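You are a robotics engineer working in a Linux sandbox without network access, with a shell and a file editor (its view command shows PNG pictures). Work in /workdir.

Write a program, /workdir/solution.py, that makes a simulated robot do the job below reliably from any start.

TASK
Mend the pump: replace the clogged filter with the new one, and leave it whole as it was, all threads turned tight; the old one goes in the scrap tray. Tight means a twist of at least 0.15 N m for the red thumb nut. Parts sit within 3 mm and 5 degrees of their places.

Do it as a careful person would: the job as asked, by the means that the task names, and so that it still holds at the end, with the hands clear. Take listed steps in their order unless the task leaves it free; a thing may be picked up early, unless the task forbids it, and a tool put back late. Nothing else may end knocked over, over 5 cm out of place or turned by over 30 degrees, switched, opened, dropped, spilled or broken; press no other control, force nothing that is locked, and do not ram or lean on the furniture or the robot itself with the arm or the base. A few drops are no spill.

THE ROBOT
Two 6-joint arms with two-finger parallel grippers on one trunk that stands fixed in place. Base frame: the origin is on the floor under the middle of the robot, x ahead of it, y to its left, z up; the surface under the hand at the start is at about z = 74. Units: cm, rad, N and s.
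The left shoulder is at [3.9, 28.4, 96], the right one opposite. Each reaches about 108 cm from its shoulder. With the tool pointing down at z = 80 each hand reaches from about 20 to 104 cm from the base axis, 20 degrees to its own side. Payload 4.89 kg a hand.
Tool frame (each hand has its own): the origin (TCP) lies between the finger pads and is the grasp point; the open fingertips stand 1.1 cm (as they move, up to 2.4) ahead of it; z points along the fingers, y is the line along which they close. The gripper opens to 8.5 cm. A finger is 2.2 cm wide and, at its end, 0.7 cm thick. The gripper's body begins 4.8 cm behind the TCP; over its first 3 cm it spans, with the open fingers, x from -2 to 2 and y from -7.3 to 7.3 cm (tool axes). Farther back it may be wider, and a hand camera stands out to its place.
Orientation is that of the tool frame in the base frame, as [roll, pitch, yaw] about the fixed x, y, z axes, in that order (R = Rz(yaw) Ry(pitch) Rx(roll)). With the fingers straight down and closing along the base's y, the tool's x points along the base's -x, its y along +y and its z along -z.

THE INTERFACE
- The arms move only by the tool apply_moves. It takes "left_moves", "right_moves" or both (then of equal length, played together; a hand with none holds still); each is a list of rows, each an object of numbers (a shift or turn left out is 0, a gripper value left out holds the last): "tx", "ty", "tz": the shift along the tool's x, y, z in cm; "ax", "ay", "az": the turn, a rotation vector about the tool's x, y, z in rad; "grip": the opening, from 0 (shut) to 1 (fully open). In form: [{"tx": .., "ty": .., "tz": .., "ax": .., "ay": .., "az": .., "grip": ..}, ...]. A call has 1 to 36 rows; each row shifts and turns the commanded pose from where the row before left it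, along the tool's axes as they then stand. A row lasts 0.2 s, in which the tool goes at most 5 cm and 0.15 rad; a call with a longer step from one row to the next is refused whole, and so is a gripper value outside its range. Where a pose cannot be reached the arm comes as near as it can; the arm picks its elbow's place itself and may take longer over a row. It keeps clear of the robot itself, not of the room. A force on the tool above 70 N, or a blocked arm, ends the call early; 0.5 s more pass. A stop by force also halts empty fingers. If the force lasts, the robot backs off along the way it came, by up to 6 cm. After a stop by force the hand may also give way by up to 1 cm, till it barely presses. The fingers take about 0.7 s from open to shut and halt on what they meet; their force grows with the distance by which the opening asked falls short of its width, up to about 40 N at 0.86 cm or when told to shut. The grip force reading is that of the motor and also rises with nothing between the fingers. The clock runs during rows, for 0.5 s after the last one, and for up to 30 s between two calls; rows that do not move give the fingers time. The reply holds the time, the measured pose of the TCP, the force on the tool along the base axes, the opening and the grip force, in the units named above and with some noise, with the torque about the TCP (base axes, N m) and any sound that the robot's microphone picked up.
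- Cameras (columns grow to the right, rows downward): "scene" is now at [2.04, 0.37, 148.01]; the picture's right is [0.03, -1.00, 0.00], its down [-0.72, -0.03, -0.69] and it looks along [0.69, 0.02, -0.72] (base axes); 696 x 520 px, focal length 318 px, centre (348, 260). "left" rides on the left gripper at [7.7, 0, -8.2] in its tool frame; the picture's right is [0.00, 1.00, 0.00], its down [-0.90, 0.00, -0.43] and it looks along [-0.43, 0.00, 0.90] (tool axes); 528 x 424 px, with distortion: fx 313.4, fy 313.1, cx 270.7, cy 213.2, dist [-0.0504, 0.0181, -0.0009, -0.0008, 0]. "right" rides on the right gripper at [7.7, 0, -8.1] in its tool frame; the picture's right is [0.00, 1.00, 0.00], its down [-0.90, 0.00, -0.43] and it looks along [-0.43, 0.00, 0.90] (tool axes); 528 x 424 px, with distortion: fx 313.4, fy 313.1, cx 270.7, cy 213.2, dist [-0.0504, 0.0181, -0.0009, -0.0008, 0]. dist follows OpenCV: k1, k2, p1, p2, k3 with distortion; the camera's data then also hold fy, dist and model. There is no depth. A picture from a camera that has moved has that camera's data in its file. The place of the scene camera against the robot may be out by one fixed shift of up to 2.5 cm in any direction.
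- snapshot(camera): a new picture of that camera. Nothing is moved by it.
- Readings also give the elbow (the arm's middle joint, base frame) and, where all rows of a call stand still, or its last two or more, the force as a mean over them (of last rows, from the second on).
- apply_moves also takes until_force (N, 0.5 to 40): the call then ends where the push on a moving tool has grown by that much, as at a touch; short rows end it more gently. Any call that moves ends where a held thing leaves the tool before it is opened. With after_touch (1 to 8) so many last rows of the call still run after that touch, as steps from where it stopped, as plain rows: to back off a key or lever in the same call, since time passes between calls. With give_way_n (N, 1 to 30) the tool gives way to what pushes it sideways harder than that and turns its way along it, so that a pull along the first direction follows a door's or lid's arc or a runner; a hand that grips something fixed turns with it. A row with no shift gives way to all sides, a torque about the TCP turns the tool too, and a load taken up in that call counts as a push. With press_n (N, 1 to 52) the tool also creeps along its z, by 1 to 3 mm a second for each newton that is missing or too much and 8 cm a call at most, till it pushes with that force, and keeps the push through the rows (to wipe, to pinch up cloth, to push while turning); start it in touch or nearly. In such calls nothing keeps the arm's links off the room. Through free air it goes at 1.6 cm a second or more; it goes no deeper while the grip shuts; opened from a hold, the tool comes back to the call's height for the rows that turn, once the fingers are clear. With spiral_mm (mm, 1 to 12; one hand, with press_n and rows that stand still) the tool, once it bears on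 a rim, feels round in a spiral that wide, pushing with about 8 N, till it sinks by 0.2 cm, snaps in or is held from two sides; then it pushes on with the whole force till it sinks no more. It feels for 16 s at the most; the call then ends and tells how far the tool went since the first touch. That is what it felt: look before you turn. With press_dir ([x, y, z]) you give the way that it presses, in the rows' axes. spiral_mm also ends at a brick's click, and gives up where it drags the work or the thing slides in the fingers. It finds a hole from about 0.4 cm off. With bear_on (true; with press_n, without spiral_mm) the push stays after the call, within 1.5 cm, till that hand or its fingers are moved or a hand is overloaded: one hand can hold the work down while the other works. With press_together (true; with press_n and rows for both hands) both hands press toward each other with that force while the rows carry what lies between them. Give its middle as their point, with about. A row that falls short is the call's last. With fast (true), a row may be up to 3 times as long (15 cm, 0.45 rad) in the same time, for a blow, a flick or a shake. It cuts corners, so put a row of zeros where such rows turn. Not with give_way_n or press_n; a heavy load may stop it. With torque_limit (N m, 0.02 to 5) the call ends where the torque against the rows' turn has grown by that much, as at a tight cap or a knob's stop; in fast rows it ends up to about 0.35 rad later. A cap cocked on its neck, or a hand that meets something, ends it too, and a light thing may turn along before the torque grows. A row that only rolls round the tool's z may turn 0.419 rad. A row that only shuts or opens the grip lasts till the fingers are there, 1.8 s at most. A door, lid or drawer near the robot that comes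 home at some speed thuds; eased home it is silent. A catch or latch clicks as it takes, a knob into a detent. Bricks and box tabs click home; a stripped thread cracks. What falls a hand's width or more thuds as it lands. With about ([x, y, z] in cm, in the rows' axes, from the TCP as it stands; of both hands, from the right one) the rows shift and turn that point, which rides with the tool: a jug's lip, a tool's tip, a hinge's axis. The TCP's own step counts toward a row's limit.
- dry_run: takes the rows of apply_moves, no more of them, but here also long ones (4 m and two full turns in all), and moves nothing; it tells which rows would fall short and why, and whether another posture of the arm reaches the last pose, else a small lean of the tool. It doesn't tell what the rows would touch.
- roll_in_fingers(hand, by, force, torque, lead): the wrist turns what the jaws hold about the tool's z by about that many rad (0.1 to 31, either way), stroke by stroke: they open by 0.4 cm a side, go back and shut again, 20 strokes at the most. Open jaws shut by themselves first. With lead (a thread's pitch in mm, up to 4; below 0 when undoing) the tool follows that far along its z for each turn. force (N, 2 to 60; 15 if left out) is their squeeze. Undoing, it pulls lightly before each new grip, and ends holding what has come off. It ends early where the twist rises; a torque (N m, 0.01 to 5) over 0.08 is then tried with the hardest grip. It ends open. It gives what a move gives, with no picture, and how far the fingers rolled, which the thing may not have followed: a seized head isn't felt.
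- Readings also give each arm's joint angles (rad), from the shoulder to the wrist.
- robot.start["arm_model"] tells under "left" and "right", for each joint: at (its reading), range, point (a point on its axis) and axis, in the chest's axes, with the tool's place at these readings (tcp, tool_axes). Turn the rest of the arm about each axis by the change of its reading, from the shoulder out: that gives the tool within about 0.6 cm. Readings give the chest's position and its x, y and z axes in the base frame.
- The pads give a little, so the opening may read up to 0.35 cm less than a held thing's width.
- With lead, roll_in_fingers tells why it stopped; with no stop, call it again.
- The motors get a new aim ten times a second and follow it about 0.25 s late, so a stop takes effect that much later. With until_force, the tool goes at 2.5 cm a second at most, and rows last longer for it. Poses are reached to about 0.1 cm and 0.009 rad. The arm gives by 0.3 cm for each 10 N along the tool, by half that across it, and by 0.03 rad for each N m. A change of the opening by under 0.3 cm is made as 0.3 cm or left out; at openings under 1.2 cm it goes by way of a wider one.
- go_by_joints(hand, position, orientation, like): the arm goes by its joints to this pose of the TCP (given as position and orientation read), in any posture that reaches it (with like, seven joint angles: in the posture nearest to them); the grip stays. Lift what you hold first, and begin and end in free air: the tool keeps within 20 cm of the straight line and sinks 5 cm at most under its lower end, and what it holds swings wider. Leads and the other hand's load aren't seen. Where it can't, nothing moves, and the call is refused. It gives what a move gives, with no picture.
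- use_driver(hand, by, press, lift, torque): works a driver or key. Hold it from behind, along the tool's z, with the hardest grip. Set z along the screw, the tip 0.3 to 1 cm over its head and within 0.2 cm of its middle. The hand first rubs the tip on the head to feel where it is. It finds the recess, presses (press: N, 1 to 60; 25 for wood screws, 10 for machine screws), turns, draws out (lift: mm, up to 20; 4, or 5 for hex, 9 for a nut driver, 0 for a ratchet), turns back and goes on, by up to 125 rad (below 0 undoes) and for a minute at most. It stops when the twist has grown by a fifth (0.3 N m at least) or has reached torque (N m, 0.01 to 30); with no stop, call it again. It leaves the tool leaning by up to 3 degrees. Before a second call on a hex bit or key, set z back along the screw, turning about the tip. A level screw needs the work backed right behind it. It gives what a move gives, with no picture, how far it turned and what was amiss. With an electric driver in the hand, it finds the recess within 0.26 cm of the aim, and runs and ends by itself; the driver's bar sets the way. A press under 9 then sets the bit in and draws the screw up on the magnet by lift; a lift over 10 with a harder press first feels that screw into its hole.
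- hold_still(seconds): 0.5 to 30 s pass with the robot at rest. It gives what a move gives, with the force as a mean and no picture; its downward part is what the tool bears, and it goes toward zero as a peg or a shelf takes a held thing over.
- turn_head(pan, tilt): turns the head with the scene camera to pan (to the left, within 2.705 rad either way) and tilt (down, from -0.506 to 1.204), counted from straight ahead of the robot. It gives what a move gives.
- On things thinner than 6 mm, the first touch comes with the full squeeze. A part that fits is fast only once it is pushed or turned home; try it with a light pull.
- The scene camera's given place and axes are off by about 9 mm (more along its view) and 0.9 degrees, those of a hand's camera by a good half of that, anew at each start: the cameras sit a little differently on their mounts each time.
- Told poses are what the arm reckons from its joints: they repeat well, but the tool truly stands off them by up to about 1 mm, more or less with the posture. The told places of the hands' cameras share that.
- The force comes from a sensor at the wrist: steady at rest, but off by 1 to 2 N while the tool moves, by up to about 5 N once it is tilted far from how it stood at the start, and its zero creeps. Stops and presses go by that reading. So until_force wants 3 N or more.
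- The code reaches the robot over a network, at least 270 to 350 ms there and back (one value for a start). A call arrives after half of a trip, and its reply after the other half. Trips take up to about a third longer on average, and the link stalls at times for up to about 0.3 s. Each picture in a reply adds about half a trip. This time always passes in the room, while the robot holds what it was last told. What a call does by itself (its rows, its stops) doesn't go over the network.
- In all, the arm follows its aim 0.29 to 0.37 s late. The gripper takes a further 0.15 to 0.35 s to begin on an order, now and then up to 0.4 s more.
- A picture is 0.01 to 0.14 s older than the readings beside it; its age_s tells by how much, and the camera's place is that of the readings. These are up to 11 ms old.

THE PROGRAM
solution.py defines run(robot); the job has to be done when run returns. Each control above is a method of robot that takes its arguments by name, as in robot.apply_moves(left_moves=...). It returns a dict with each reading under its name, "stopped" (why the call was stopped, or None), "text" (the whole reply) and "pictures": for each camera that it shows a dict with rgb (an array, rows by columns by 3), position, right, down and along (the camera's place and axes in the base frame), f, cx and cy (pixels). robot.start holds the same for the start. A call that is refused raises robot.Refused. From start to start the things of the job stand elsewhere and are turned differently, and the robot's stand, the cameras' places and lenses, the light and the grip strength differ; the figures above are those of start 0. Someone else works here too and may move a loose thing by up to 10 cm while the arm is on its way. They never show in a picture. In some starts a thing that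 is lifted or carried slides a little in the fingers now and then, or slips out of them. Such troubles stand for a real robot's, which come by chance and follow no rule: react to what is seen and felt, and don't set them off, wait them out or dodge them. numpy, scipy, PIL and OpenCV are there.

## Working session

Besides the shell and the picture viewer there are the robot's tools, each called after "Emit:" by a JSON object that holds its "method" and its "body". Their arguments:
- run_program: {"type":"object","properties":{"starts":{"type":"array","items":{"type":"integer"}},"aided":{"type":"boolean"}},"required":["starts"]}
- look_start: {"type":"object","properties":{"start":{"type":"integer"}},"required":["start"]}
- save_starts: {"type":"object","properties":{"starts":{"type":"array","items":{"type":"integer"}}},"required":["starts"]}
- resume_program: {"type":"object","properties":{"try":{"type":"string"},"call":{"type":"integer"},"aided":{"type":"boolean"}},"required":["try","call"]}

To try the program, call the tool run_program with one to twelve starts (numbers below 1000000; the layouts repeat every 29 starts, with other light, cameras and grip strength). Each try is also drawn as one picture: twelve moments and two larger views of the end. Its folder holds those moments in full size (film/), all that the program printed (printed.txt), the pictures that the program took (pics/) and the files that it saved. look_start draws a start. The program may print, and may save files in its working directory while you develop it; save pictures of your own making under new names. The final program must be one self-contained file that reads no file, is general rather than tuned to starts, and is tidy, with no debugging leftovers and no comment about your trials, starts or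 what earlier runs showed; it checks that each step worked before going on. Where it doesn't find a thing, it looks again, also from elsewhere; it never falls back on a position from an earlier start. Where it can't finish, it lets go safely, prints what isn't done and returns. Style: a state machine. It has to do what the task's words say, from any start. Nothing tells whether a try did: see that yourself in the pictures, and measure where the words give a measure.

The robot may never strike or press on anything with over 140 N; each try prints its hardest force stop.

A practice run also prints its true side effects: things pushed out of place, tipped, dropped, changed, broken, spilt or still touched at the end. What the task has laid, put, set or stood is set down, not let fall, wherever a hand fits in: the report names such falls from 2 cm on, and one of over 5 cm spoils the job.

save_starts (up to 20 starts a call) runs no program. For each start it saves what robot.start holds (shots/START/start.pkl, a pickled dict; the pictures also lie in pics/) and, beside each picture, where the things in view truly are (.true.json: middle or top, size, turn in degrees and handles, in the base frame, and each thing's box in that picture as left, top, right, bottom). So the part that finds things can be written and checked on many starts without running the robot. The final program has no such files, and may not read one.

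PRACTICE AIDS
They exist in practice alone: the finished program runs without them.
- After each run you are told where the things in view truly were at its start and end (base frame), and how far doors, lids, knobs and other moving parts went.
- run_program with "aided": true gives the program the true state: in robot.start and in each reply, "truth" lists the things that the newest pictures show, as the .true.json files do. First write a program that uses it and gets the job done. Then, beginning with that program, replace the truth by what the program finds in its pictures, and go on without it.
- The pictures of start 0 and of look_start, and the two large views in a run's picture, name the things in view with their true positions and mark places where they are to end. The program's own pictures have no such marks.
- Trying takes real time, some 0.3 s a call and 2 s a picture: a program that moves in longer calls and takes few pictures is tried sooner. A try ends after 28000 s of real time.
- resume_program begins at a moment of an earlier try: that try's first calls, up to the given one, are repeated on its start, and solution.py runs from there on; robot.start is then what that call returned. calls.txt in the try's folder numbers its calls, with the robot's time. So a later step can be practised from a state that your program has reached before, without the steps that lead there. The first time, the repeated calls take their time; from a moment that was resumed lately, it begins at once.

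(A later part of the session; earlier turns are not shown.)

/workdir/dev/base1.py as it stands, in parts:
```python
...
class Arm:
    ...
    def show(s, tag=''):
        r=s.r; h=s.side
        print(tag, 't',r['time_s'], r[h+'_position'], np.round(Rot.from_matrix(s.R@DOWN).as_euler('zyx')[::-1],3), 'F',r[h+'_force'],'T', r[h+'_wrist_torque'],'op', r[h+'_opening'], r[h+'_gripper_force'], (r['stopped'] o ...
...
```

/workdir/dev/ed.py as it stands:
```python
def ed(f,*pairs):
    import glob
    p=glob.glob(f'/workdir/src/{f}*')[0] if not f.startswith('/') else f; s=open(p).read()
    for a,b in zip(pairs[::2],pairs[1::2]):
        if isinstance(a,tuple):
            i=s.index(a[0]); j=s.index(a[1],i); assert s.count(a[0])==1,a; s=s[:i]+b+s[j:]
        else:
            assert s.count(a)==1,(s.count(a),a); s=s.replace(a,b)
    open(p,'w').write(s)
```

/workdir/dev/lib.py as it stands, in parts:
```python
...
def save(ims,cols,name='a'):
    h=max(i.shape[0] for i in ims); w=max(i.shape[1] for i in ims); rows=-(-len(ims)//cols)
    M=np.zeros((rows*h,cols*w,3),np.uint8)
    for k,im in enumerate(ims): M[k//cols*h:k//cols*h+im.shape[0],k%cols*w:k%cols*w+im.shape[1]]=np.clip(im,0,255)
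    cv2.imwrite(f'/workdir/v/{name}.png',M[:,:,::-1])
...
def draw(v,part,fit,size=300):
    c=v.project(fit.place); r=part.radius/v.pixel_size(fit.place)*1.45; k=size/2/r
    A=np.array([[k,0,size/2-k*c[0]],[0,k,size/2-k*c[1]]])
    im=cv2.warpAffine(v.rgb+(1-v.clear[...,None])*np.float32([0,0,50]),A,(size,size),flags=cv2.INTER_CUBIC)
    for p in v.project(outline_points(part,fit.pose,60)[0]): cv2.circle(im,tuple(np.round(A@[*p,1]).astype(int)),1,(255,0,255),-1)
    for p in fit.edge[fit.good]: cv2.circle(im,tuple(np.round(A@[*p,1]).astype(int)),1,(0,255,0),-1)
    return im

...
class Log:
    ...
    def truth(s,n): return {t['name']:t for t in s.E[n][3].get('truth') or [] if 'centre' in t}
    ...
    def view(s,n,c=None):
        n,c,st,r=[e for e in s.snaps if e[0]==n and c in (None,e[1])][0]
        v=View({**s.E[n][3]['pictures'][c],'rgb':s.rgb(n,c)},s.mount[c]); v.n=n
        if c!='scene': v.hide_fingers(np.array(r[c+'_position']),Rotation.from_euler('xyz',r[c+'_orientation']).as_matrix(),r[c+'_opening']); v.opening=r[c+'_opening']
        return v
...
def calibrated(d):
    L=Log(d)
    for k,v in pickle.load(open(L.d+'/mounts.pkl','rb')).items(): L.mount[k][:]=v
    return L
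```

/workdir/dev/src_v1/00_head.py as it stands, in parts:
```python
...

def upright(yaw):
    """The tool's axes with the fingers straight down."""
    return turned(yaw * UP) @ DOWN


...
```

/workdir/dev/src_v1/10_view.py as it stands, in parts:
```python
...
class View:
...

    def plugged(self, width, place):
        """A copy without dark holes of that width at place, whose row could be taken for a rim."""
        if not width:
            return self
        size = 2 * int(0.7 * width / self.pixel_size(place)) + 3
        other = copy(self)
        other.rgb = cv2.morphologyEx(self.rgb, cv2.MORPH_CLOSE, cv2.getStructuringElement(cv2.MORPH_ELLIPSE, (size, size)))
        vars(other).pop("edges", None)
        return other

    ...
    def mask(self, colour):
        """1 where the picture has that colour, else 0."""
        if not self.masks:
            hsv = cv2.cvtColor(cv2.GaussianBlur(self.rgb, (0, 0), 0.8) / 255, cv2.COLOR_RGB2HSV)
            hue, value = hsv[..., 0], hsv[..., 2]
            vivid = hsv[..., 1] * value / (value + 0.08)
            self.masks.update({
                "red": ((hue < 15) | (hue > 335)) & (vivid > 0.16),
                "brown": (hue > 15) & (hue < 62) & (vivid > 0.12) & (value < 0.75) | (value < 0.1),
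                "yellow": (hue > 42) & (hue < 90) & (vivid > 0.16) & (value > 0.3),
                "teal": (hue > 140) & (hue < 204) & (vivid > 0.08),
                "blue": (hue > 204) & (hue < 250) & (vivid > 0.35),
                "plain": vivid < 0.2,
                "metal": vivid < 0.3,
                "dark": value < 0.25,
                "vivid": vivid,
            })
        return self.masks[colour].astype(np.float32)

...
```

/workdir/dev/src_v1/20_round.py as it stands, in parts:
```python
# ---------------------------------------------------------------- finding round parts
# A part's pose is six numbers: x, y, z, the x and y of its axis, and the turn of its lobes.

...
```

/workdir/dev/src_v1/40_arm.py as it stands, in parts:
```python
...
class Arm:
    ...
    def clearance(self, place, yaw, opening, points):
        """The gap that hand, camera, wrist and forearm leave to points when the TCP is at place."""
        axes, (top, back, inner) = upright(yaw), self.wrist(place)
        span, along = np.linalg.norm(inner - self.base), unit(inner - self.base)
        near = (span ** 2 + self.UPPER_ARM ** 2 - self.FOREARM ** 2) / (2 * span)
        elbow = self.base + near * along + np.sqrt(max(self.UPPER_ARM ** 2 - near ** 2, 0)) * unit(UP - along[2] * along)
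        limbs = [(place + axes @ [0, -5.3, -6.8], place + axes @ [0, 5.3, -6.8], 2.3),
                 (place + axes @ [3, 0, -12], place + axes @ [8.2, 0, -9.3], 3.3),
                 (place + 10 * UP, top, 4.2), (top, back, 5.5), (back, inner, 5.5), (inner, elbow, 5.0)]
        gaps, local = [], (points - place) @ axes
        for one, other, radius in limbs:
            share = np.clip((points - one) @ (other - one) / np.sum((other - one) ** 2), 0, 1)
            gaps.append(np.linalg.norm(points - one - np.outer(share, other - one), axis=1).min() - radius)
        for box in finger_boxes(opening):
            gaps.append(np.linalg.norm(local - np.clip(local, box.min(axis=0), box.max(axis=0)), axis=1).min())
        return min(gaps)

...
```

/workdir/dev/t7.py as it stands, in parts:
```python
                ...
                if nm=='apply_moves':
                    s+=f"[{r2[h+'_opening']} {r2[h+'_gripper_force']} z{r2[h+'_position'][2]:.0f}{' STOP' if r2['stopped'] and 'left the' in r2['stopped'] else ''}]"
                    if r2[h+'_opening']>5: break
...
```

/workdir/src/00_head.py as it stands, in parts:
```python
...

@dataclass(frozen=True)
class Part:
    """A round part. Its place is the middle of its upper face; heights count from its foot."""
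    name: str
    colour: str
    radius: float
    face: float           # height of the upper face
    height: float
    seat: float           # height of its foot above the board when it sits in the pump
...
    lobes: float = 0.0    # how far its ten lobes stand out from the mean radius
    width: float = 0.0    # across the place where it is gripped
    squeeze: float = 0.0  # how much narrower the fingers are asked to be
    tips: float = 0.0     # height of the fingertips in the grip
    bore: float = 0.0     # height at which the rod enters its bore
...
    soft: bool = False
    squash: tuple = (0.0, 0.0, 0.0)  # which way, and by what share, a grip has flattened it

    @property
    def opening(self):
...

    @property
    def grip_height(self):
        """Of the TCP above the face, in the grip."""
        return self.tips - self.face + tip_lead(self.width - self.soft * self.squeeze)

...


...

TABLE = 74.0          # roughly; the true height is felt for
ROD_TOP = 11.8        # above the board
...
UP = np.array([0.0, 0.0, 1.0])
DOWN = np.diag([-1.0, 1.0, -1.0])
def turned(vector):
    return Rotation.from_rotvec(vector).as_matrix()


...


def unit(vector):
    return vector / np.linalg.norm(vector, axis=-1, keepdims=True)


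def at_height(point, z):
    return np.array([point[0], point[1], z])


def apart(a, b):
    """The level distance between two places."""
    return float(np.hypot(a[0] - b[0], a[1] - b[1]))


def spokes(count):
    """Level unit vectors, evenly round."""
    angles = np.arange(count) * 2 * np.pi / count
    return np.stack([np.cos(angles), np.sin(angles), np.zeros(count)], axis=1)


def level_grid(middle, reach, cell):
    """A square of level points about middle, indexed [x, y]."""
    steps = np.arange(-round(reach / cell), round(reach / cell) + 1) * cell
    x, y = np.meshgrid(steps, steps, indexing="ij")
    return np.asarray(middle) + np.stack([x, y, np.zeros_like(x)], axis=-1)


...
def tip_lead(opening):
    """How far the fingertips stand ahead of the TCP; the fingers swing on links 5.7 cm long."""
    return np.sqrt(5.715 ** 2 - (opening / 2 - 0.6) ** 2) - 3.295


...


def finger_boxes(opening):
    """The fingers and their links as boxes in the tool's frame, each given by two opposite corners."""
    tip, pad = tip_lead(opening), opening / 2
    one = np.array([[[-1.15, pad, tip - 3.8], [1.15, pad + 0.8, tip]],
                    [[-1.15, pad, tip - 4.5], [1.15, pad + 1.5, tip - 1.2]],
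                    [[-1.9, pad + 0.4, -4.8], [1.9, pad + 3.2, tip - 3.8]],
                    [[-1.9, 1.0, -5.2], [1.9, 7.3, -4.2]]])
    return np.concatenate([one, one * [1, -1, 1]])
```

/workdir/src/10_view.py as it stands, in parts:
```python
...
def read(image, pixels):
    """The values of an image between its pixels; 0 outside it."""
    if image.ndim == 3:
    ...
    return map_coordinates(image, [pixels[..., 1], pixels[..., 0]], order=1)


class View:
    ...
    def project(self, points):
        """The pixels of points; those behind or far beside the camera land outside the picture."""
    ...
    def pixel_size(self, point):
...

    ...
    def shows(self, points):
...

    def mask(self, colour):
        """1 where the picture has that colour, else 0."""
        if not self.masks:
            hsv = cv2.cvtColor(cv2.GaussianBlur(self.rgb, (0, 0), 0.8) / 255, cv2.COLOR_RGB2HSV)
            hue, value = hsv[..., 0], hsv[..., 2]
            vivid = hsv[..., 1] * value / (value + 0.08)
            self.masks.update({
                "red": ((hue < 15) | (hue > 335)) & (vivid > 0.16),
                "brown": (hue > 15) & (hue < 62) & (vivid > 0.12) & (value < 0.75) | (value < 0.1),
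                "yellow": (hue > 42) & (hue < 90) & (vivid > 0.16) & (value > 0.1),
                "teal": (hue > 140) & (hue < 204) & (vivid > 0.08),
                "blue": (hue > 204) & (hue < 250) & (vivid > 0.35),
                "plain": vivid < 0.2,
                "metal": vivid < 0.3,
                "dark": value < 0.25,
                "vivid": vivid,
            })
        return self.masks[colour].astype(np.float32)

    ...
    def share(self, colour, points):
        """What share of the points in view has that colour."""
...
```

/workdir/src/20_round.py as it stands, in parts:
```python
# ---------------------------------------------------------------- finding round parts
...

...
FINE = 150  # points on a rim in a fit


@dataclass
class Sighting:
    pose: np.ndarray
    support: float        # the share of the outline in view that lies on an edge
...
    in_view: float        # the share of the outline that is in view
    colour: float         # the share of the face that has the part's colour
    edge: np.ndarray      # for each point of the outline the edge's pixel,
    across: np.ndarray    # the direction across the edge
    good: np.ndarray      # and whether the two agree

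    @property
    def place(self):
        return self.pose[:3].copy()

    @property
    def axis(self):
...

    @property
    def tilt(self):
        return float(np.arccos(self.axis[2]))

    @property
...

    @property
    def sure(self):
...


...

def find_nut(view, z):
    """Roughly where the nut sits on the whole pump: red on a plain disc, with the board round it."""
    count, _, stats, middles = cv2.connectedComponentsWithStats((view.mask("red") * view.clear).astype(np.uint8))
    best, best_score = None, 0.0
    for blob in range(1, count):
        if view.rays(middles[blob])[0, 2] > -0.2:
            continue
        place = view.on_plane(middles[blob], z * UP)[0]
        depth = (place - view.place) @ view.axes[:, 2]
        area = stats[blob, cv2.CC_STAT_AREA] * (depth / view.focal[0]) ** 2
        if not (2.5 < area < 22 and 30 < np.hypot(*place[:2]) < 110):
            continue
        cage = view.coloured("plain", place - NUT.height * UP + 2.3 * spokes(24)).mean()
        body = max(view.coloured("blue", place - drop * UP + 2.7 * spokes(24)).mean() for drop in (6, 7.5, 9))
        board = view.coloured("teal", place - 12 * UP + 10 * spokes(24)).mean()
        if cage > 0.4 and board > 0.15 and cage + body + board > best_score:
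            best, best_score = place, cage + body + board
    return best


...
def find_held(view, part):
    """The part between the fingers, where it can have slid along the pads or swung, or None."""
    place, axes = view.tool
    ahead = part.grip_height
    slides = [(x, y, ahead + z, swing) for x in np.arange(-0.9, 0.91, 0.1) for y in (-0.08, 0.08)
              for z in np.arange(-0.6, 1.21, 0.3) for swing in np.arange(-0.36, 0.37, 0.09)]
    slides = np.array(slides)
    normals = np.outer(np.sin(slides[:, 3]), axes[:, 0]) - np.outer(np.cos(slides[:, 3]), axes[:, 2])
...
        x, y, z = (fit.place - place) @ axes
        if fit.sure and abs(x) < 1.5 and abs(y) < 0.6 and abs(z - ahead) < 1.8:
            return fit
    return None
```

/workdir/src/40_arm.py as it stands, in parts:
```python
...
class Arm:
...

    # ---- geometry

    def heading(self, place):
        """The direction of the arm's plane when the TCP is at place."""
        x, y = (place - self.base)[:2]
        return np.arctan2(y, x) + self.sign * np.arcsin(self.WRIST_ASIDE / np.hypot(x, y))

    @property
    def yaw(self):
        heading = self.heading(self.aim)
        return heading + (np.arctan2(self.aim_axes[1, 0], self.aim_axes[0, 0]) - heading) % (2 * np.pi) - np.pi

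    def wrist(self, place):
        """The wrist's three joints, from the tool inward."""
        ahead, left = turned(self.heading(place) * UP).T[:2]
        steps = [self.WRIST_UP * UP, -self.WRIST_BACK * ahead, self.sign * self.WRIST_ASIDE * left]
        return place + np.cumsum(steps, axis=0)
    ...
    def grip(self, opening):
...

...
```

```bash
cd /workdir && python3 - <<'E'
import sys; sys.path.insert(0,'dev')
from ed import ed
ed('00',
('@dataclass(frozen=True)\nclass Part','TABLE = 74'),
'''@dataclass(frozen=True)
class Part:
    """A round part. Its place is the middle of its upper face; heights count from its foot."""
    name: str
    colour: str
    radius: float
    face: float           # height of the upper face
    height: float
    seat: float           # height of its foot above the board when it sits in the pump
    rings: tuple = ()     # circles that show from above: radius and height
    under: tuple = ()     # circles that show from below
    lobes: float = 0.0    # how far its ten lobes stand out from the mean radius
    width: float = 0.0    # across the place where it is gripped
    squeeze: float = 0.0  # how much narrower the fingers are asked to be
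    tips: float = 0.0     # height of the fingertips in the grip
    bore: float = 0.0     # height at which the rod enters its bore
    falls: tuple = ()     # tilts of its axis at which it can come to rest after a fall
    soft: bool = False
    squash: tuple = (0.0, 0.0, 0.0)  # which way, and by what share, a grip has flattened it

    @property
    def opening(self):
        return opening_for(self.width)

    @property
    def grip_height(self):
        """Of the TCP above the face, in the grip."""
        return self.tips - self.face + tip_lead(self.width - self.soft * self.squeeze)

    def extent(self, axis, way):
        """How far it reaches from its place in the direction way, when its axis is axis."""
        along = float(axis @ way)
        circles = ((self.radius, self.face), (self.radius, 0.0), *self.rings)
        return max(radius * np.sqrt(abs(1 - along ** 2)) + (height - self.face) * along for radius, height in circles)


ON_SIDE, UPSIDE_DOWN = np.pi / 2, np.pi
NUT = Part("thumb nut", "red", 1.38, 1.4, 1.4, 10.7, rings=((0.28, 1.28),), under=((0.28, 0.12),), lobes=0.07,
           width=2.95, squeeze=0.5, tips=0.35, falls=(ON_SIDE,))
CAGE = Part("strainer cage", "plain", 2.89, 3.7, 3.7, 7.0, rings=((0.36, 3.7),), under=((0.36, 3.5),),
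            width=5.85, squeeze=0.45, tips=1.5, bore=3.4, falls=(ON_SIDE, UPSIDE_DOWN))
SCREEN = Part("metal screen", "metal", 2.38, 0.15, 1.15, 9.2, rings=((0.76, 1.15), (0.36, 1.15)), under=((0.36, 0.0),),
              width=1.55, squeeze=0.5, tips=0.4, falls=(UPSIDE_DOWN,))
OLD = Part("clogged filter", "brown", 2.35, 2.2, 2.2, 7.0, rings=((0.37, 2.03),), under=((0.37, 0.17),),
           width=4.75, squeeze=1.1, tips=0.45, falls=(ON_SIDE,), soft=True)
NEW = replace(OLD, name="new filter", colour="yellow")
PLATE = Part("intake plate", "metal", 2.97, 0.5, 0.5, 6.5)
WHOLE = (NEW, SCREEN, CAGE, NUT)

''',
('def upright(yaw)','def unit'),
'''def tool_axes(yaw, tilt=0.0):
    """With the fingers straight down, then tilted about their closing line so that the camera rises."""
    return turned(yaw * UP) @ DOWN @ turned([0.0, tilt, 0.0])


''',
'def finger_boxes',
'''def opening_for(width):
    """How wide the fingers are when they go down round a thing."""
    return 1.1 * width + 1.2


def finger_boxes''')
ed('10',('    def plugged','    @property\n    def place'),'',
'& (vivid > 0.16) & (value > 0.3),','& (vivid > 0.16) & (value > 0.1),')
ed('20',
('# A part\'s pose is six','def find_nut'),
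'''# A part's pose is seven numbers: its place, its axis, and the turn of its lobes.

LEVEL, SHIFTED, SWUNG, FREE = (0, 1), (0, 1, 2), (0, 1, 3, 4), (0, 1, 2, 3, 4)
FINE = 150  # points on a rim in a fit


@dataclass
class Sighting:
    pose: np.ndarray
    support: float        # the share of the outline in view that lies on an edge
    detail: float         # the same for the rings alone
    in_view: float        # the share of the outline that is in view
    colour: float         # the share of the face that has the part's colour
    edge: np.ndarray      # for each point of the outline the edge's pixel,
    across: np.ndarray    # the direction across the edge
    good: np.ndarray      # and whether the two agree

    @property
    def place(self):
        return self.pose[:3].copy()

    @property
    def axis(self):
        return unit(self.pose[3:6])

    @property
    def tilt(self):
        return float(np.arccos(self.axis[2]))

    @property
    def merit(self):
        return self.support + 0.3 * self.detail

    @property
    def sure(self):
        return self.support > 0.6 and self.in_view > 0.35 and self.colour > 0.55


def poses_of(places, axes):
    places, axes = np.broadcast_arrays(places, axes)
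    return np.concatenate([places, axes, np.zeros_like(places[..., :1])], axis=-1).reshape(-1, 7)


@lru_cache(maxsize=None)
def outline(part, count):
    """Points on a part's circles: their angles, radii, heights, and the sides (1 or -1) that show them."""
    circles = [(count, part.radius, part.face, 1), (count, part.radius, 0.0, -1)]
    circles += [(count // 5, *ring, side) for side, rings in ((1, part.rings), (-1, part.under)) for ring in rings]
    return np.array([(2 * np.pi * i / n, *rest) for n, *rest in circles for i in range(n)]).T


def outline_points(part, poses, count, advance=0.0):
    """The outline's points at these poses, the directions outward from the axis, and the axis."""
    angles, radii, heights, _ = outline(part, count)
    angles, poses = angles + advance, np.asarray(poses, float)[..., None, :]
    axis = unit(poses[..., 3:6])
    first = unit(np.cross([0.0, 0.8, 0.6], axis))
    outward = first * np.cos(angles)[:, None] + np.cross(axis, first) * np.sin(angles)[:, None]
    lobes = part.lobes * (radii == part.radius) * np.cos(10 * (angles - poses[..., 6]))
    reach = outward * (radii + lobes)[..., None]
    if any(part.squash):
        reach -= (reach @ unit(np.array(part.squash)))[..., None] * part.squash
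    return poses[..., :3] + reach + axis * (heights - part.face)[:, None], outward, axis


def outline_pixels(view, part, poses, count):
    """The outline in the picture, the outward directions across it, which points can be seen, and
    which must: a rim between two faces of one colour need not show."""
    _, radii, heights, sides = outline(part, count)
    points, outward, axis = outline_points(part, poses, count)
    pixels, sight = view.project(points), unit(view.place - points)
    along = unit(view.project(outline_points(part, poses, count, 0.01)[0]) - pixels + 1e-12)
    above, wall, rim = (sight * axis).sum(axis=-1), (sight * outward).sum(axis=-1) > 0, radii == part.radius
    sunk = np.where(sides > 0, part.face - heights, heights)
    end = above * sides > np.where(rim, 0.0, np.maximum(sunk / np.hypot(sunk, part.radius), 0.3))
    must = np.where(rim, end != wall, end)
    can = must | (rim & end & (part.face > 1))
    return pixels, along[..., ::-1] * [-1, 1] * np.sign(above)[..., None], can, must


def outline_scores(view, part, poses):
    """For each pose, how well the picture's edges follow the outline."""
    count, scores, edges = 45 if part.lobes else 30, [], view.edges * view.clear[..., None]
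    for some in np.array_split(poses, len(poses) // 3000 + 1):
        pixels, across, can, _ = outline_pixels(view, part, some, count)
        xx, xy, yy = np.moveaxis(read(edges, pixels), -1, 0)
        u, v = np.moveaxis(across, -1, 0)
        crossing = xx * u * u + 2 * xy * u * v + yy * v * v
        edge = np.maximum(np.sqrt(abs(crossing)) - 2 * np.sqrt(abs(xx + yy - crossing)), 0)
        scores.append(np.average(edge / (edge + 0.06), axis=1, weights=can))
    return np.concatenate(scores)


def nearest_edges(view, pixels, across, spread):
    """The edge next to each pixel, searched along across, whether there is one, and whether it is in view."""
    steps = np.arange(-5, 5.01, 0.25)
    lines = pixels[:, None] + across[:, None] * steps[:, None]
    colours = read(view.rgb, lines)
    slope = np.linalg.norm(gaussian_filter1d(colours, 2.5, axis=1, order=1, mode="nearest"), axis=2) * 4
    peaks = (slope[:, 1:-1] >= slope[:, :-2]) & (slope[:, 1:-1] > slope[:, 2:])
    best = np.argmax(peaks * np.sqrt(slope[:, 1:-1]) * np.exp(-0.5 * (steps[1:-1] / spread) ** 2), axis=1) + 1
    rows = np.arange(len(pixels))
    before, top, after = slope[rows, best - 1], slope[rows, best], slope[rows, best + 1]
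    offset = steps[best] + 0.25 * np.clip(0.5 * (before - after) / (before - 2 * top + after - 1e-9), -0.5, 0.5)
    in_view = read(view.clear, lines[:, 14:27]).min(axis=1) > 0.99
    strong = top > 1.5 + 0.015 * colours[rows, best].mean(axis=1)
    return pixels + across * offset[:, None], in_view & strong & peaks[rows, best - 1], in_view


def fit_outline(view, part, pose, free=LEVEL):
    """Settle a nearly right pose on the picture's edges, changing only the numbers named in free.
    Where the height is given, the rims may swell or shrink a little, as blur and glare make them."""
    rim = outline(part, FINE)[1] == part.radius
    swells, swell = rim * (2 not in free), 0.0
    pose, free = np.array(pose, float), list(free) + ([6] if part.lobes else [])

    def misfit(values):
        pose[free] = values[:-1]
        return ((view.project(outline_points(part, pose, FINE)[0]) - edge) * across).sum(axis=1) + values[-1] * swells

    for spread in (2.5, 1.5, 1.2):
        pixels, across, can, must = outline_pixels(view, part, pose, FINE)
        edge, found, in_view = nearest_edges(view, pixels + across * (swell * swells)[:, None], across, spread)
        found &= can
        start, scale = np.append(pose[free], swell), [0.05] * len(free) + [0.5]
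        values = start + least_squares(lambda change: np.append(misfit(start + change) * found, change), 0 * start,
                                       loss="cauchy", f_scale=0.4, x_scale=scale, max_nfev=15).x
        swell = values[-1] = np.clip(values[-1], -1.5, 2.5)
        good = found & (abs(misfit(values)) < 1.0)
    expected = must | good
    spokes_of_face = outline_points(part, pose, 30)[0][:30] - pose[:3]
    face = pose[:3] + np.concatenate([spokes_of_face * scale for scale in (0.55, 0.7, 0.85)])
    support, detail = ((good & some).sum() / max((in_view & expected & some).sum(), 1) for some in (can, ~rim))
    return Sighting(pose, support, detail, in_view[expected].mean(), view.share(part.colour, face), edge, across, good)


def best_fits(view, part, poses, free, most=4):
    """Fits that start from the likeliest of many poses, the best first."""
    if part.lobes and free != SWUNG:
        poses = np.concatenate([poses + turn * np.eye(7)[6] for turn in np.arange(4) * np.pi / 20])
    scores, fits = outline_scores(view, part, poses), []
    floor = max(0.1, 0.6 * scores.max())
    while len(fits) < most and scores.max() > floor:
        best = poses[np.argmax(scores)]
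        fits.append(fit_outline(view, part, best, free))
        scores[np.linalg.norm((poses - best)[:, :6] * [1, 1, 1, 3, 3, 3], axis=1) < 0.5] = 0
    merit = [fit.merit + outline_scores(view, part, fit.pose[None])[0] for fit in fits]
    return [fits[i] for i in np.argsort(merit)[::-1]]


def lying_fits(view, part, middle, reach, tilt=0.0, free=LEVEL):
    """Fits of the part within reach of middle and at its height, with its axis tilted by tilt."""
    cell = float(np.clip((2.4 if tilt == ON_SIDE else 1.2) * view.pixel_size(middle), reach / 200, 0.25))
    grid = level_grid(middle, reach + part.radius, cell)
    distance = np.linalg.norm(level_grid(np.zeros(3), part.radius, cell), axis=-1) / part.radius
    ring = (distance < 0.1 if tilt == ON_SIDE else abs(distance - 0.68) < 0.22).astype(np.float32)
    coloured = cv2.filter2D(view.coloured(part.colour, grid), -1, ring / ring.sum())
    shown = cv2.filter2D(view.shows(grid).astype(np.float32), -1, ring / ring.sum())
    places = grid[(coloured > 0.5 * shown) & (shown > 0.3) & (np.linalg.norm(grid - middle, axis=-1) <= reach)]
    if not len(places):
        return []
    if tilt == ON_SIDE:
        return best_fits(view, part, poses_of(places[:, None], spokes(48)), SWUNG)
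    return best_fits(view, part, poses_of(places, np.cos(tilt) * UP), free)


def locate(view, part, middle, reach, free=LEVEL):
    """The part standing upright within reach of middle, or None."""
    return next((fit for fit in lying_fits(view, part, middle, reach, free=free) if fit.sure), None)


''',
('    normals = np.outer(np.sin','        x, y, z = (fit.place'),
'''    normals = np.outer(np.sin(slides[:, 3]), axes[:, 0]) - np.outer(np.cos(slides[:, 3]), axes[:, 2])
    for fit in best_fits(view, part, poses_of(place + slides[:, :3] @ axes.T, normals), FREE):
''')
E
sed -i 's/upright(/tool_axes(/g' src/40_arm.py
cat > dev/t8.py <<'E'
exec(open('/workdir/dev/lib.py').read())
# level fits of resting parts against the truth
from multiprocessing import Pool
import collections
P={p.name:p for p in (CAGE,SCREEN,OLD,NEW)}; P['thumb nut']=NUT
def one(d):
    L=calibrated(d); out=[]
    for n,c,st,r in L.snaps:
        s,_,nm=st.partition(':')
        if c=='scene' or s not in('fetch','seat'): continue
        part=P[nm]; t=L.truth(n).get('red thumb nut' if part is NUT else nm)
        if not t or t['tilt']>3: continue
        v=L.view(n); p=np.array(t['centre'],float); p[2]+={NUT:.7,CAGE:1.88,SCREEN:-.44}.get(part,1.1)-.05
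        if apart(p,v.tool[0])>2: continue
        t0=time.process_time(); F=lying_fits(v,part,p+[.2,.1,0],.6); f=F[0] if F else None
        out.append((nm+(' pump' if p[2]>80 else ' far' if v.tool[0][2]>90 else ' near'),d[-9:],n,*((f.support,f.detail,f.colour,apart(f.place,p)) if f else (0,0,0,9)),time.process_time()-t0))
    return out
if __name__=='__main__':
    D=collections.defaultdict(list)
    for o in sum(Pool(4).map(one,sum([sorted(glob.glob(f'/workdir/runs/{a}')) for a in sys.argv[1:]],[])),[]): D[o[0]].append(o)
    for k,v in sorted(D.items()):
        a=np.array([o[3:] for o in v]); w=v[a[:,0].argmin()]
        print(f'{k:20s} n{len(a)} support min {a[:,0].min():.2f} med {np.median(a[:,0]):.2f} detail min {a[:,1].min():.2f} med {np.median(a[:,1]):.2f} col {a[:,2].min():.2f} err med {np.median(a[:,3]):.2f} max {a[:,3].max():.2f} t{a[:,4].mean():.2f}',w[1:3])
E
nproc; python3 dev/t8.py '013*'
```

```text
2
clogged filter pump  n9 support min 0.90 med 0.94 detail min 0.43 med 0.70 col 0.90 err med 0.10 max 0.22 t0.08 ('13_start2', 105)
metal screen far     n5 support min 0.81 med 0.94 detail min 0.80 med 0.95 col 1.00 err med 0.04 max 0.09 t0.07 ('13_start3', 138)
metal screen near    n5 support min 0.78 med 0.87 detail min 0.63 med 0.78 col 1.00 err med 0.04 max 0.09 t0.08 ('3_start20', 154)
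metal screen pump    n12 support min 0.58 med 0.84 detail min 0.37 med 0.75 col 1.00 err med 0.06 max 0.15 t0.11 ('3_start57', 165)
new filter far       n25 support min 0.93 med 0.95 detail min 1.00 med 1.00 col 1.00 err med 0.05 max 0.14 t0.06 ('3_start57', 121)
new filter near      n24 support min 0.95 med 0.98 detail min 0.70 med 0.93 col 1.00 err med 0.03 max 0.13 t0.08 ('13_start9', 150)
new filter pump      n5 support min 0.89 med 0.95 detail min 0.33 med 0.63 col 0.95 err med 0.08 max 0.10 t0.07 ('3_start57', 144)
strainer cage far    n4 support min 0.96 med 0.98 detail min 0.83 med 1.00 col 1.00 err med 0.06 max 0.11 t0.06 ('3_start57', 168)
strainer cage near   n4 support min 0.87 med 0.90 detail min 0.70 med 0.90 col 1.00 err med 0.07 max 0.08 t0.09 ('13_start3', 162)
strainer cage pump   n12 support min 0.89 med 0.93 detail min 0.50 med 0.83 col 1.00 err med 0.07 max 0.22 t0.09 ('13_start4', 175)
thumb nut far        n5 support min 0.74 med 0.82 detail min 0.33 med 0.53 col 1.00 err med 0.03 max 0.07 t0.08 ('3_start57', 189)
thumb nut near       n4 support min 0.84 med 0.88 detail min 0.40 med 0.43 col 1.00 err med 0.02 max 0.06 t0.16 ('13_start3', 189)
```

```bash
cd /workdir; cat dev/t6.py; python3 dev/t6.py '013*' 2>&1 | tail -30 | cut -c1-200
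```

```text
exec(open('/workdir/dev/lib.py').read())
# in-hand fits against truth
P={p.name:p for p in (NUT,CAGE,SCREEN,OLD,NEW)}
for d in sys.argv[1:]:
    L=calibrated(d); cnt=Counter()
    for n,c,st,r in L.snaps:
        if c=='scene' or n==0 or ':' not in st or not st.split(':')[1]: continue
        part=P[st.split(':')[1]]; name='red thumb nut' if part is NUT else part.name; T=L.truth(n)
        if r[c+'_opening']>part.width+0.3 or name not in T: continue
        cnt[part]+=1
        if cnt[part]>4: continue
        v=L.view(n); t=T[name]; true=at_height(t['centre'],t['foot_top_z'][0]+part.face)
        if part.soft: part=replace(part,squash=tuple(v.tool[1][:,1]*(1-v.opening/4.75)))
        t0=time.time(); f=find_held(v,part)
        print(d,n,st,((true-v.tool[0])@v.tool[1]).round(2),t['tilt'],f and f'err {((f.place-true)@v.tool[1]).round(2)} {(f.axis@v.tool[1])[:2].round(2)} s{f.support:.2f} v{f.in_view:.2f} c{f.colour:.2f}',round(time.time()-t0,1))
013* 62 carry:thumb nut [ 0.02 -0.03  1.51] 0 err [0.07 0.04 0.05] [ 0.03 -0.  ] s0.91 v0.90 c1.00 0.7
013* 64 park:thumb nut [0.05 0.07 1.53] 0 err [ 0.09 -0.    0.01] [0.02 0.01] s0.89 v0.92 c1.00 0.8
013* 77 carry:strainer cage [-0.05 -0.03 -0.37] 0 err [ 0.08  0.02 -0.03] [-0.01 -0.  ] s0.96 v0.85 c1.00 0.4
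013* 79 park:strainer cage [ 0.03 -0.   -0.32] 0 err [-0.01 -0.01 -0.04] [-0.01  0.  ] s0.94 v0.85 c1.00 0.3
013* 92 carry:metal screen [ 0.08 -0.05  2.63] 0 err [-0.46  0.03  0.55] [0.03 0.05] s0.81 v0.65 c1.00 0.4
013* 94 park:metal screen [ 0.14 -0.07  2.58] 0 err [-0.04  0.02  0.09] [-0.    0.01] s0.83 v0.66 c1.00 0.4
013* 107 carry:clogged filter [ 0.01 -0.03  0.45] 0 err [0.   0.01 0.05] [-0.02  0.01] s0.90 v0.87 c1.00 0.4
013* 109 scrap:clogged filter [ 0.03 -0.04  0.46] 0 err [0.03 0.01 0.02] [-0.02  0.01] s0.98 v0.86 c1.00 0.3
013* 124 carry:new filter [-0.06 -0.1   0.57] 0 err [ 0.07  0.07 -0.02] [-0.01  0.02] s0.97 v0.85 c1.00 0.3
013* 126 thread:new filter [-0.02 -0.05  0.56] 0 err [ 0.1   0.03 -0.04] [-0.02  0.01] s0.97 v0.86 c1.00 0.4
013* 144 carry:metal screen [-0.01 -0.07  2.66] 0 err [-0.4   0.02  0.69] [0.02 0.04] s0.72 v0.66 c1.00 0.3
013* 146 thread:metal screen [ 0.09 -0.03  2.72] 0 err [-0.    0.01  0.09] [-0.08 -0.01] s0.88 v0.66 c1.00 0.4
013* 163 carry:strainer cage [-0.03 -0.06 -0.38] 0 err [-0.    0.04 -0.01] [-0.01  0.  ] s0.99 v0.83 c1.00 0.4
013* 165 thread:strainer cage [-0.05 -0.05 -0.31] 0 err [0.04 0.08 0.01] [-0.01  0.  ] s0.98 v0.85 c1.00 0.4
013* 185 carry:thumb nut [ 0.04 -0.02  1.25] 0 err [ 0.03 -0.    0.03] [ 0.02 -0.01] s0.89 v0.91 c1.00 0.8
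013* 187 thread:thumb nut [-0.02 -0.07  1.26] 0 err [0.08 0.01 0.06] [ 0.03 -0.02] s0.90 v0.89 c1.00 0.7
```

```bash
cd /workdir && cat > dev/t6.py <<'E'
exec(open('/workdir/dev/lib.py').read())
# in-hand fits against truth
from multiprocessing import Pool
import collections
P={p.name:p for p in (NUT,CAGE,SCREEN,OLD,NEW)}
def one(d):
    L=calibrated(d); out=[]
    for n,c,st,r in L.snaps:
        if c=='scene' or n==0 or ':' not in st or not st.split(':')[1]: continue
        part=P[st.split(':')[1]]; name='red thumb nut' if part is NUT else part.name; T=L.truth(n)
        if r[c+'_opening']>part.width+0.3 or name not in T or r[c+'_gripper_force']<1 or os.environ.get('P','') not in name: continue
        v=L.view(n); t=T[name]; true=at_height(t['centre'],t['foot_top_z'][0]+part.face)
        if part.soft: part=replace(part,squash=tuple(v.tool[1][:,1]*(1-v.opening/4.75)))
        f=find_held(v,part)
        out.append((name,d[-9:],n,f and [*(f.place-true)@v.tool[1],*(f.axis@v.tool[1])[:2],f.support,f.colour],draw(v,part,f or fit_outline(v,part,poses_of(true,UP)[0]),330)))
    return out
if __name__=='__main__':
    D=collections.defaultdict(list); bad=[]
    for o in sum(Pool(2).map(one,sum([sorted(glob.glob(f'/workdir/runs/{a}')) for a in sys.argv[1:]],[])),[]):
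        D[o[0]].append(o)
        if not o[3] or np.linalg.norm(o[3][:3])>.3: bad.append(o)
    for k,v in D.items():
        a=np.array([o[3] for o in v if o[3]]); print(f'{k:15s} {len(a)}/{len(v)} mean',a[:,:3].mean(0).round(2),'max',abs(a[:,:5]).max(0).round(2),'min s,c',a[:,5:].min(0).round(2))
    print(len(bad),[(o[1],o[2],o[3] and np.round(o[3][:3],1).tolist()) for o in bad[:6]])
    if bad: save([o[4] for o in bad[:6]],3)
E
python3 dev/t6.py '013*' 2>&1 | tail -30 | cut -c1-400
```

```text
red thumb nut   24/24 mean [0.07 0.01 0.02] max [0.21 0.12 0.15 0.03 0.05] min s,c [0.87 1.  ]
strainer cage   24/24 mean [0.03 0.   0.06] max [0.63 0.12 0.72 0.19 0.02] min s,c [0.8  0.99]
metal screen    25/25 mean [-0.24 -0.01  0.37] max [0.48 0.1  0.78 0.08 0.06] min s,c [0.72 1.  ]
clogged filter  14/14 mean [ 0.01 -0.05  0.1 ] max [0.13 0.27 0.25 0.02 0.02] min s,c [0.86 0.8 ]
new filter      14/14 mean [ 0.07 -0.01 -0.  ] max [0.19 0.08 0.15 0.03 0.02] min s,c [0.83 0.85]
18 [('13_start1', 92, [-0.4, -0.0, 0.7]), ('3_start17', 93, [-0.5, 0.1, 0.8]), ('3_start17', 95, [-0.0, 0.0, 0.3]), ('13_start2', 79, [-0.6, 0.1, 0.7]), ('13_start2', 96, [-0.3, 0.0, 0.5]), ('3_start20', 93, [-0.5, -0.1, 0.7])]
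```

View /workdir/v/a.png

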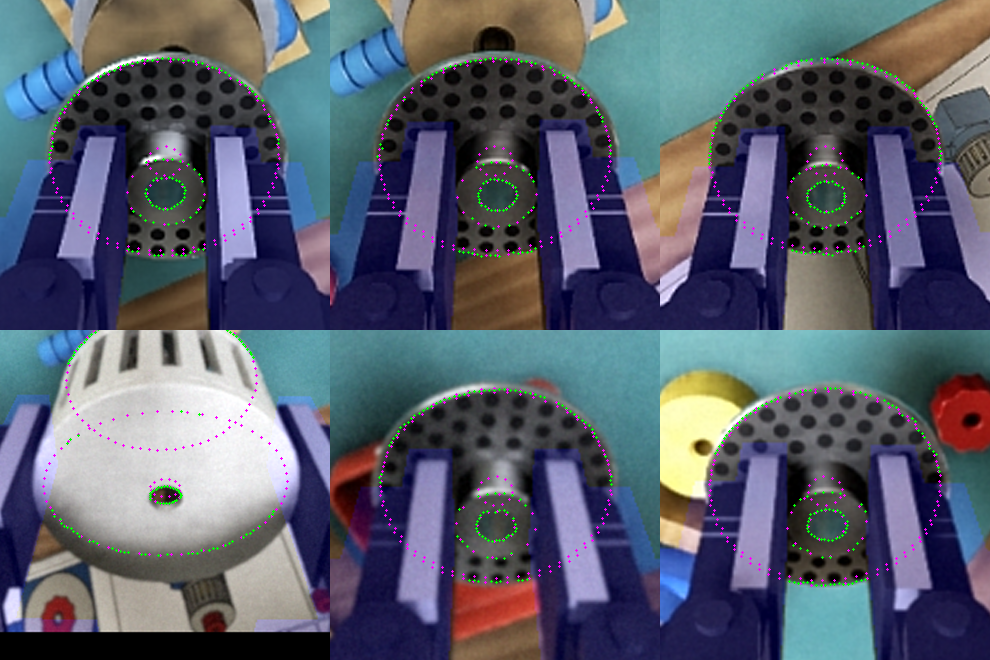

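```bash
cd /workdir && python3 - <<'E'
import sys; sys.path.insert(0,'dev')
from ed import ed
ed('20','''    slope = np.linalg.norm(gaussian_filter1d(colours, 2.5, axis=1, order=1, mode="nearest"), axis=2) * 4
''','''    change = gaussian_filter1d(colours, 2.5, axis=1, order=1, mode="nearest") * 4
    slope = np.linalg.norm(hued(change), axis=2)
''',
'strong = top > 1.5 + 0.015 * colours[rows, best].mean(axis=1)','strong = np.linalg.norm(change[rows, best], axis=1) > 1.5 + 0.015 * colours[rows, best].mean(axis=1)',
'self.support > 0.6 and','self.support > 0.55 and')
ed('10','class View:','''def hued(colours):
    """Colours with their brightness played down: shadows and highlights change little else."""
    return (colours - float(os.environ["K"]) * colours.mean(axis=-1, keepdims=True)) / (1 - 0.5 * float(os.environ["K"]))


class View:''','cv2.GaussianBlur(np.log(self.rgb + 30), (0, 0), 1.0)','cv2.GaussianBlur(hued(np.log(self.rgb + 30)), (0, 0), 1.0)')
E
for k in 0.5 0.75; do K=$k python3 dev/t6.py '013*' 2>&1 | cut -c1-110; done; K=0.75 python3 dev/t8.py '013*' | cut -c1-120
```

```text
red thumb nut   24/24 mean [0.08 0.01 0.02] max [0.21 0.12 0.15 0.04 0.02] min s,c [0.89 1.  ]
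strainer cage   24/24 mean [ 0.06 -0.    0.03] max [0.17 0.12 0.24 0.02 0.02] min s,c [0.81 0.99]
metal screen    25/25 mean [-0.16  0.    0.28] max [0.48 0.09 0.71 0.08 0.11] min s,c [0.78 1.  ]
clogged filter  14/14 mean [ 0.01 -0.05  0.1 ] max [0.13 0.27 0.25 0.02 0.02] min s,c [0.89 0.8 ]
new filter      14/14 mean [ 0.07 -0.   -0.  ] max [0.19 0.07 0.15 0.03 0.03] min s,c [0.83 0.85]
13 [('13_start1', 92, [-0.5, -0.1, 0.7]), ('3_start17', 95, [-0.0, 0.0, 0.3]), ('13_start2', 94, [-0.4, -0.1, 
red thumb nut   24/24 mean [0.07 0.02 0.02] max [0.21 0.11 0.16 0.04 0.02] min s,c [0.89 1.  ]
strainer cage   24/24 mean [ 0.06 -0.    0.03] max [0.16 0.12 0.24 0.01 0.02] min s,c [0.81 0.99]
metal screen    25/25 mean [-0.08  0.    0.17] max [0.48 0.09 0.58 0.1  0.04] min s,c [0.81 1.  ]
clogged filter  14/14 mean [ 0.01 -0.05  0.11] max [0.13 0.27 0.26 0.02 0.02] min s,c [0.89 0.8 ]
new filter      14/14 mean [ 0.07 -0.   -0.  ] max [0.19 0.07 0.15 0.03 0.03] min s,c [0.85 0.85]
5 [('3_start57', 90, [-0.5, 0.0, 0.6]), ('3_start57', 92, [-0.4, 0.0, 0.5]), ('3_start57', 109, [0.0, -0.3, 0.
clogged filter pump  n9 support min 0.79 med 0.92 detail min 0.57 med 0.63 col 0.90 err med 0.10 max 0.22 t0.08 ('13_sta
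metal screen far     n5 support min 0.94 med 0.96 detail min 0.82 med 0.93 col 1.00 err med 0.04 max 0.11 t0.06 ('3_star
metal screen near    n5 support min 0.83 med 0.89 detail min 0.65 med 0.82 col 1.00 err med 0.05 max 0.10 t0.08 ('3_star
metal screen pump    n12 support min 0.77 med 0.86 detail min 0.63 med 0.73 col 1.00 err med 0.06 max 0.15 t0.10 ('3_sta
new filter far       n25 support min 0.82 med 0.97 detail min 0.77 med 1.00 col 1.00 err med 0.05 max 0.14 t0.07 ('13_st
new filter near      n24 support min 0.97 med 0.99 detail min 0.77 med 0.98 col 1.00 err med 0.04 max 0.13 t0.09 ('13_st
new filter pump      n5 support min 0.89 med 0.94 detail min 0.27 med 0.57 col 0.95 err med 0.08 max 0.10 t0.08 ('3_star
strainer cage far    n4 support min 0.97 med 0.99 detail min 0.87 med 1.00 col 1.00 err med 0.06 max 0.12 t0.07 ('3_star
strainer cage near   n4 support min 0.88 med 0.91 detail min 0.70 med 0.90 col 1.00 err med 0.07 max 0.08 t0.09 ('3_star
strainer cage pump   n12 support min 0.75 med 0.84 detail min 0.53 med 0.83 col 1.00 err med 0.07 max 0.22 t0.09 ('13_st
thumb nut far        n5 support min 0.76 med 0.90 detail min 0.67 med 1.00 col 1.00 err med 0.03 max 0.08 t0.09 ('3_star
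thumb nut near       n4 support min 0.88 med 0.93 detail min 0.60 med 0.75 col 1.00 err med 0.02 max 0.05 t0.16 ('13_sta
```

```bash
cd /workdir && sed -i "s/^    t=np.array(L.T/    if len(V)<6: return '-'\n    t=np.array(L.T/" dev/t9.py && python3 dev/t9.py '011*' '013*' 2>&1 | tail -3; sed -n 1,12p runs/013_start3/trace.txt | cut -c1-150; python3 -c "
import pickle; d=pickle.load(open('shots/0/start.pkl','rb')); print(d['arm_model']['right'])"
```

```text
t1[ 0.06 -0.02 -0.81] 12[0.   0.03 0.67] 15[-0.   -0.02  1.09] 17[ 0.08 -0.12 -0.12] t2[0.   0.04 0.89] 23[ 0.01 -0.05  0.22] 24[ 0.    0.03 -0.2 ] 27[ 0.03 -0.01  0.42] 50[0.03 0.02 0.08] 57[-0.05 -0.02  0.52] - t9[-0.05 -0.07  1.23] t1[ 0.06 -0.02 -0.69] 17[ 0.09 -0.11 -0.07] t2[0.01 0.03 0.68] 20[ 0.07  0.02 -0.52] t3[-0.   -0.   -0.93] t4[ 0.01 -0.03  0.  ] 57[-0.03 -0.01  0.45] t9[-0.04 -0.08  1.13]
#0 0s == survey:
#7 10s == gauge:
#22 36s    feel_down (84.19) -> True [70.49 -2.01 87.76]
#23 38s == take_stock:
#23 38s    sight ((view,view,view),new filter,[70.5  -2.   74.82],45) -> <[ 68.57 -22.09  77.02   0.     0.  ] s0.98 v1.00 c1.00>
#23 38s == choose:
#23 38s == unscrew:thumb nut
#25 42s    note  -> <[70.5  -1.97 86.89  0.    0.  ] s0.88 v1.00 c1.00>
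#26 43s    straddle_nut (-2.83) -> 0.00
#28 50s == unscrew:thumb nut
#31 57s    note  -> <[70.57 -1.92 87.09  0.    0.  ] s0.89 v1.00 c1.00>
#32 59s    straddle_nut (-2.83) -> 0.20
{'at': [0.05812, -0.10297, 0.0, 1.80223, 1.69925, 1.5708, 0.05882], 'range': [[-2.96706, 2.96706], [-1.65806, 1.95477], [0.0, 0.0], [0.03491, 2.86234], [-1.15192, 4.76475], [-2.96706, 2.96706], [-3.05433, 3.05433]], 'point': [[6.0, -42.0, 0.0], [5.2, -28.22, 0.0], [5.2, -28.22, 0.0], [1.6, -41.55, 42.27], [40.41, -39.3, 37.25], [39.67, -26.62, 37.25], [49.65, -26.04, 27.25]], 'axis': [[0.0, 0.0, 1.0], [-0.058, 0.9983, 0.0], [0.0, 0.0, 0.0], [-0.058, 0.9983, 0.0], [0.058, -0.9983, 0.0], [-0.9983, -0.058, 0.0001], [-0.0001, 0.0, -1.0]], 'slides': [False, False, False, False, False, False, False], 'tcp': [49.65, -26.04, 13.04], 'tool_axes': [[-1.0, 0.0007, 0.0001], [0.0007, 1.0, 0.0], [-0.0001, 0.0, -1.0]]}
```

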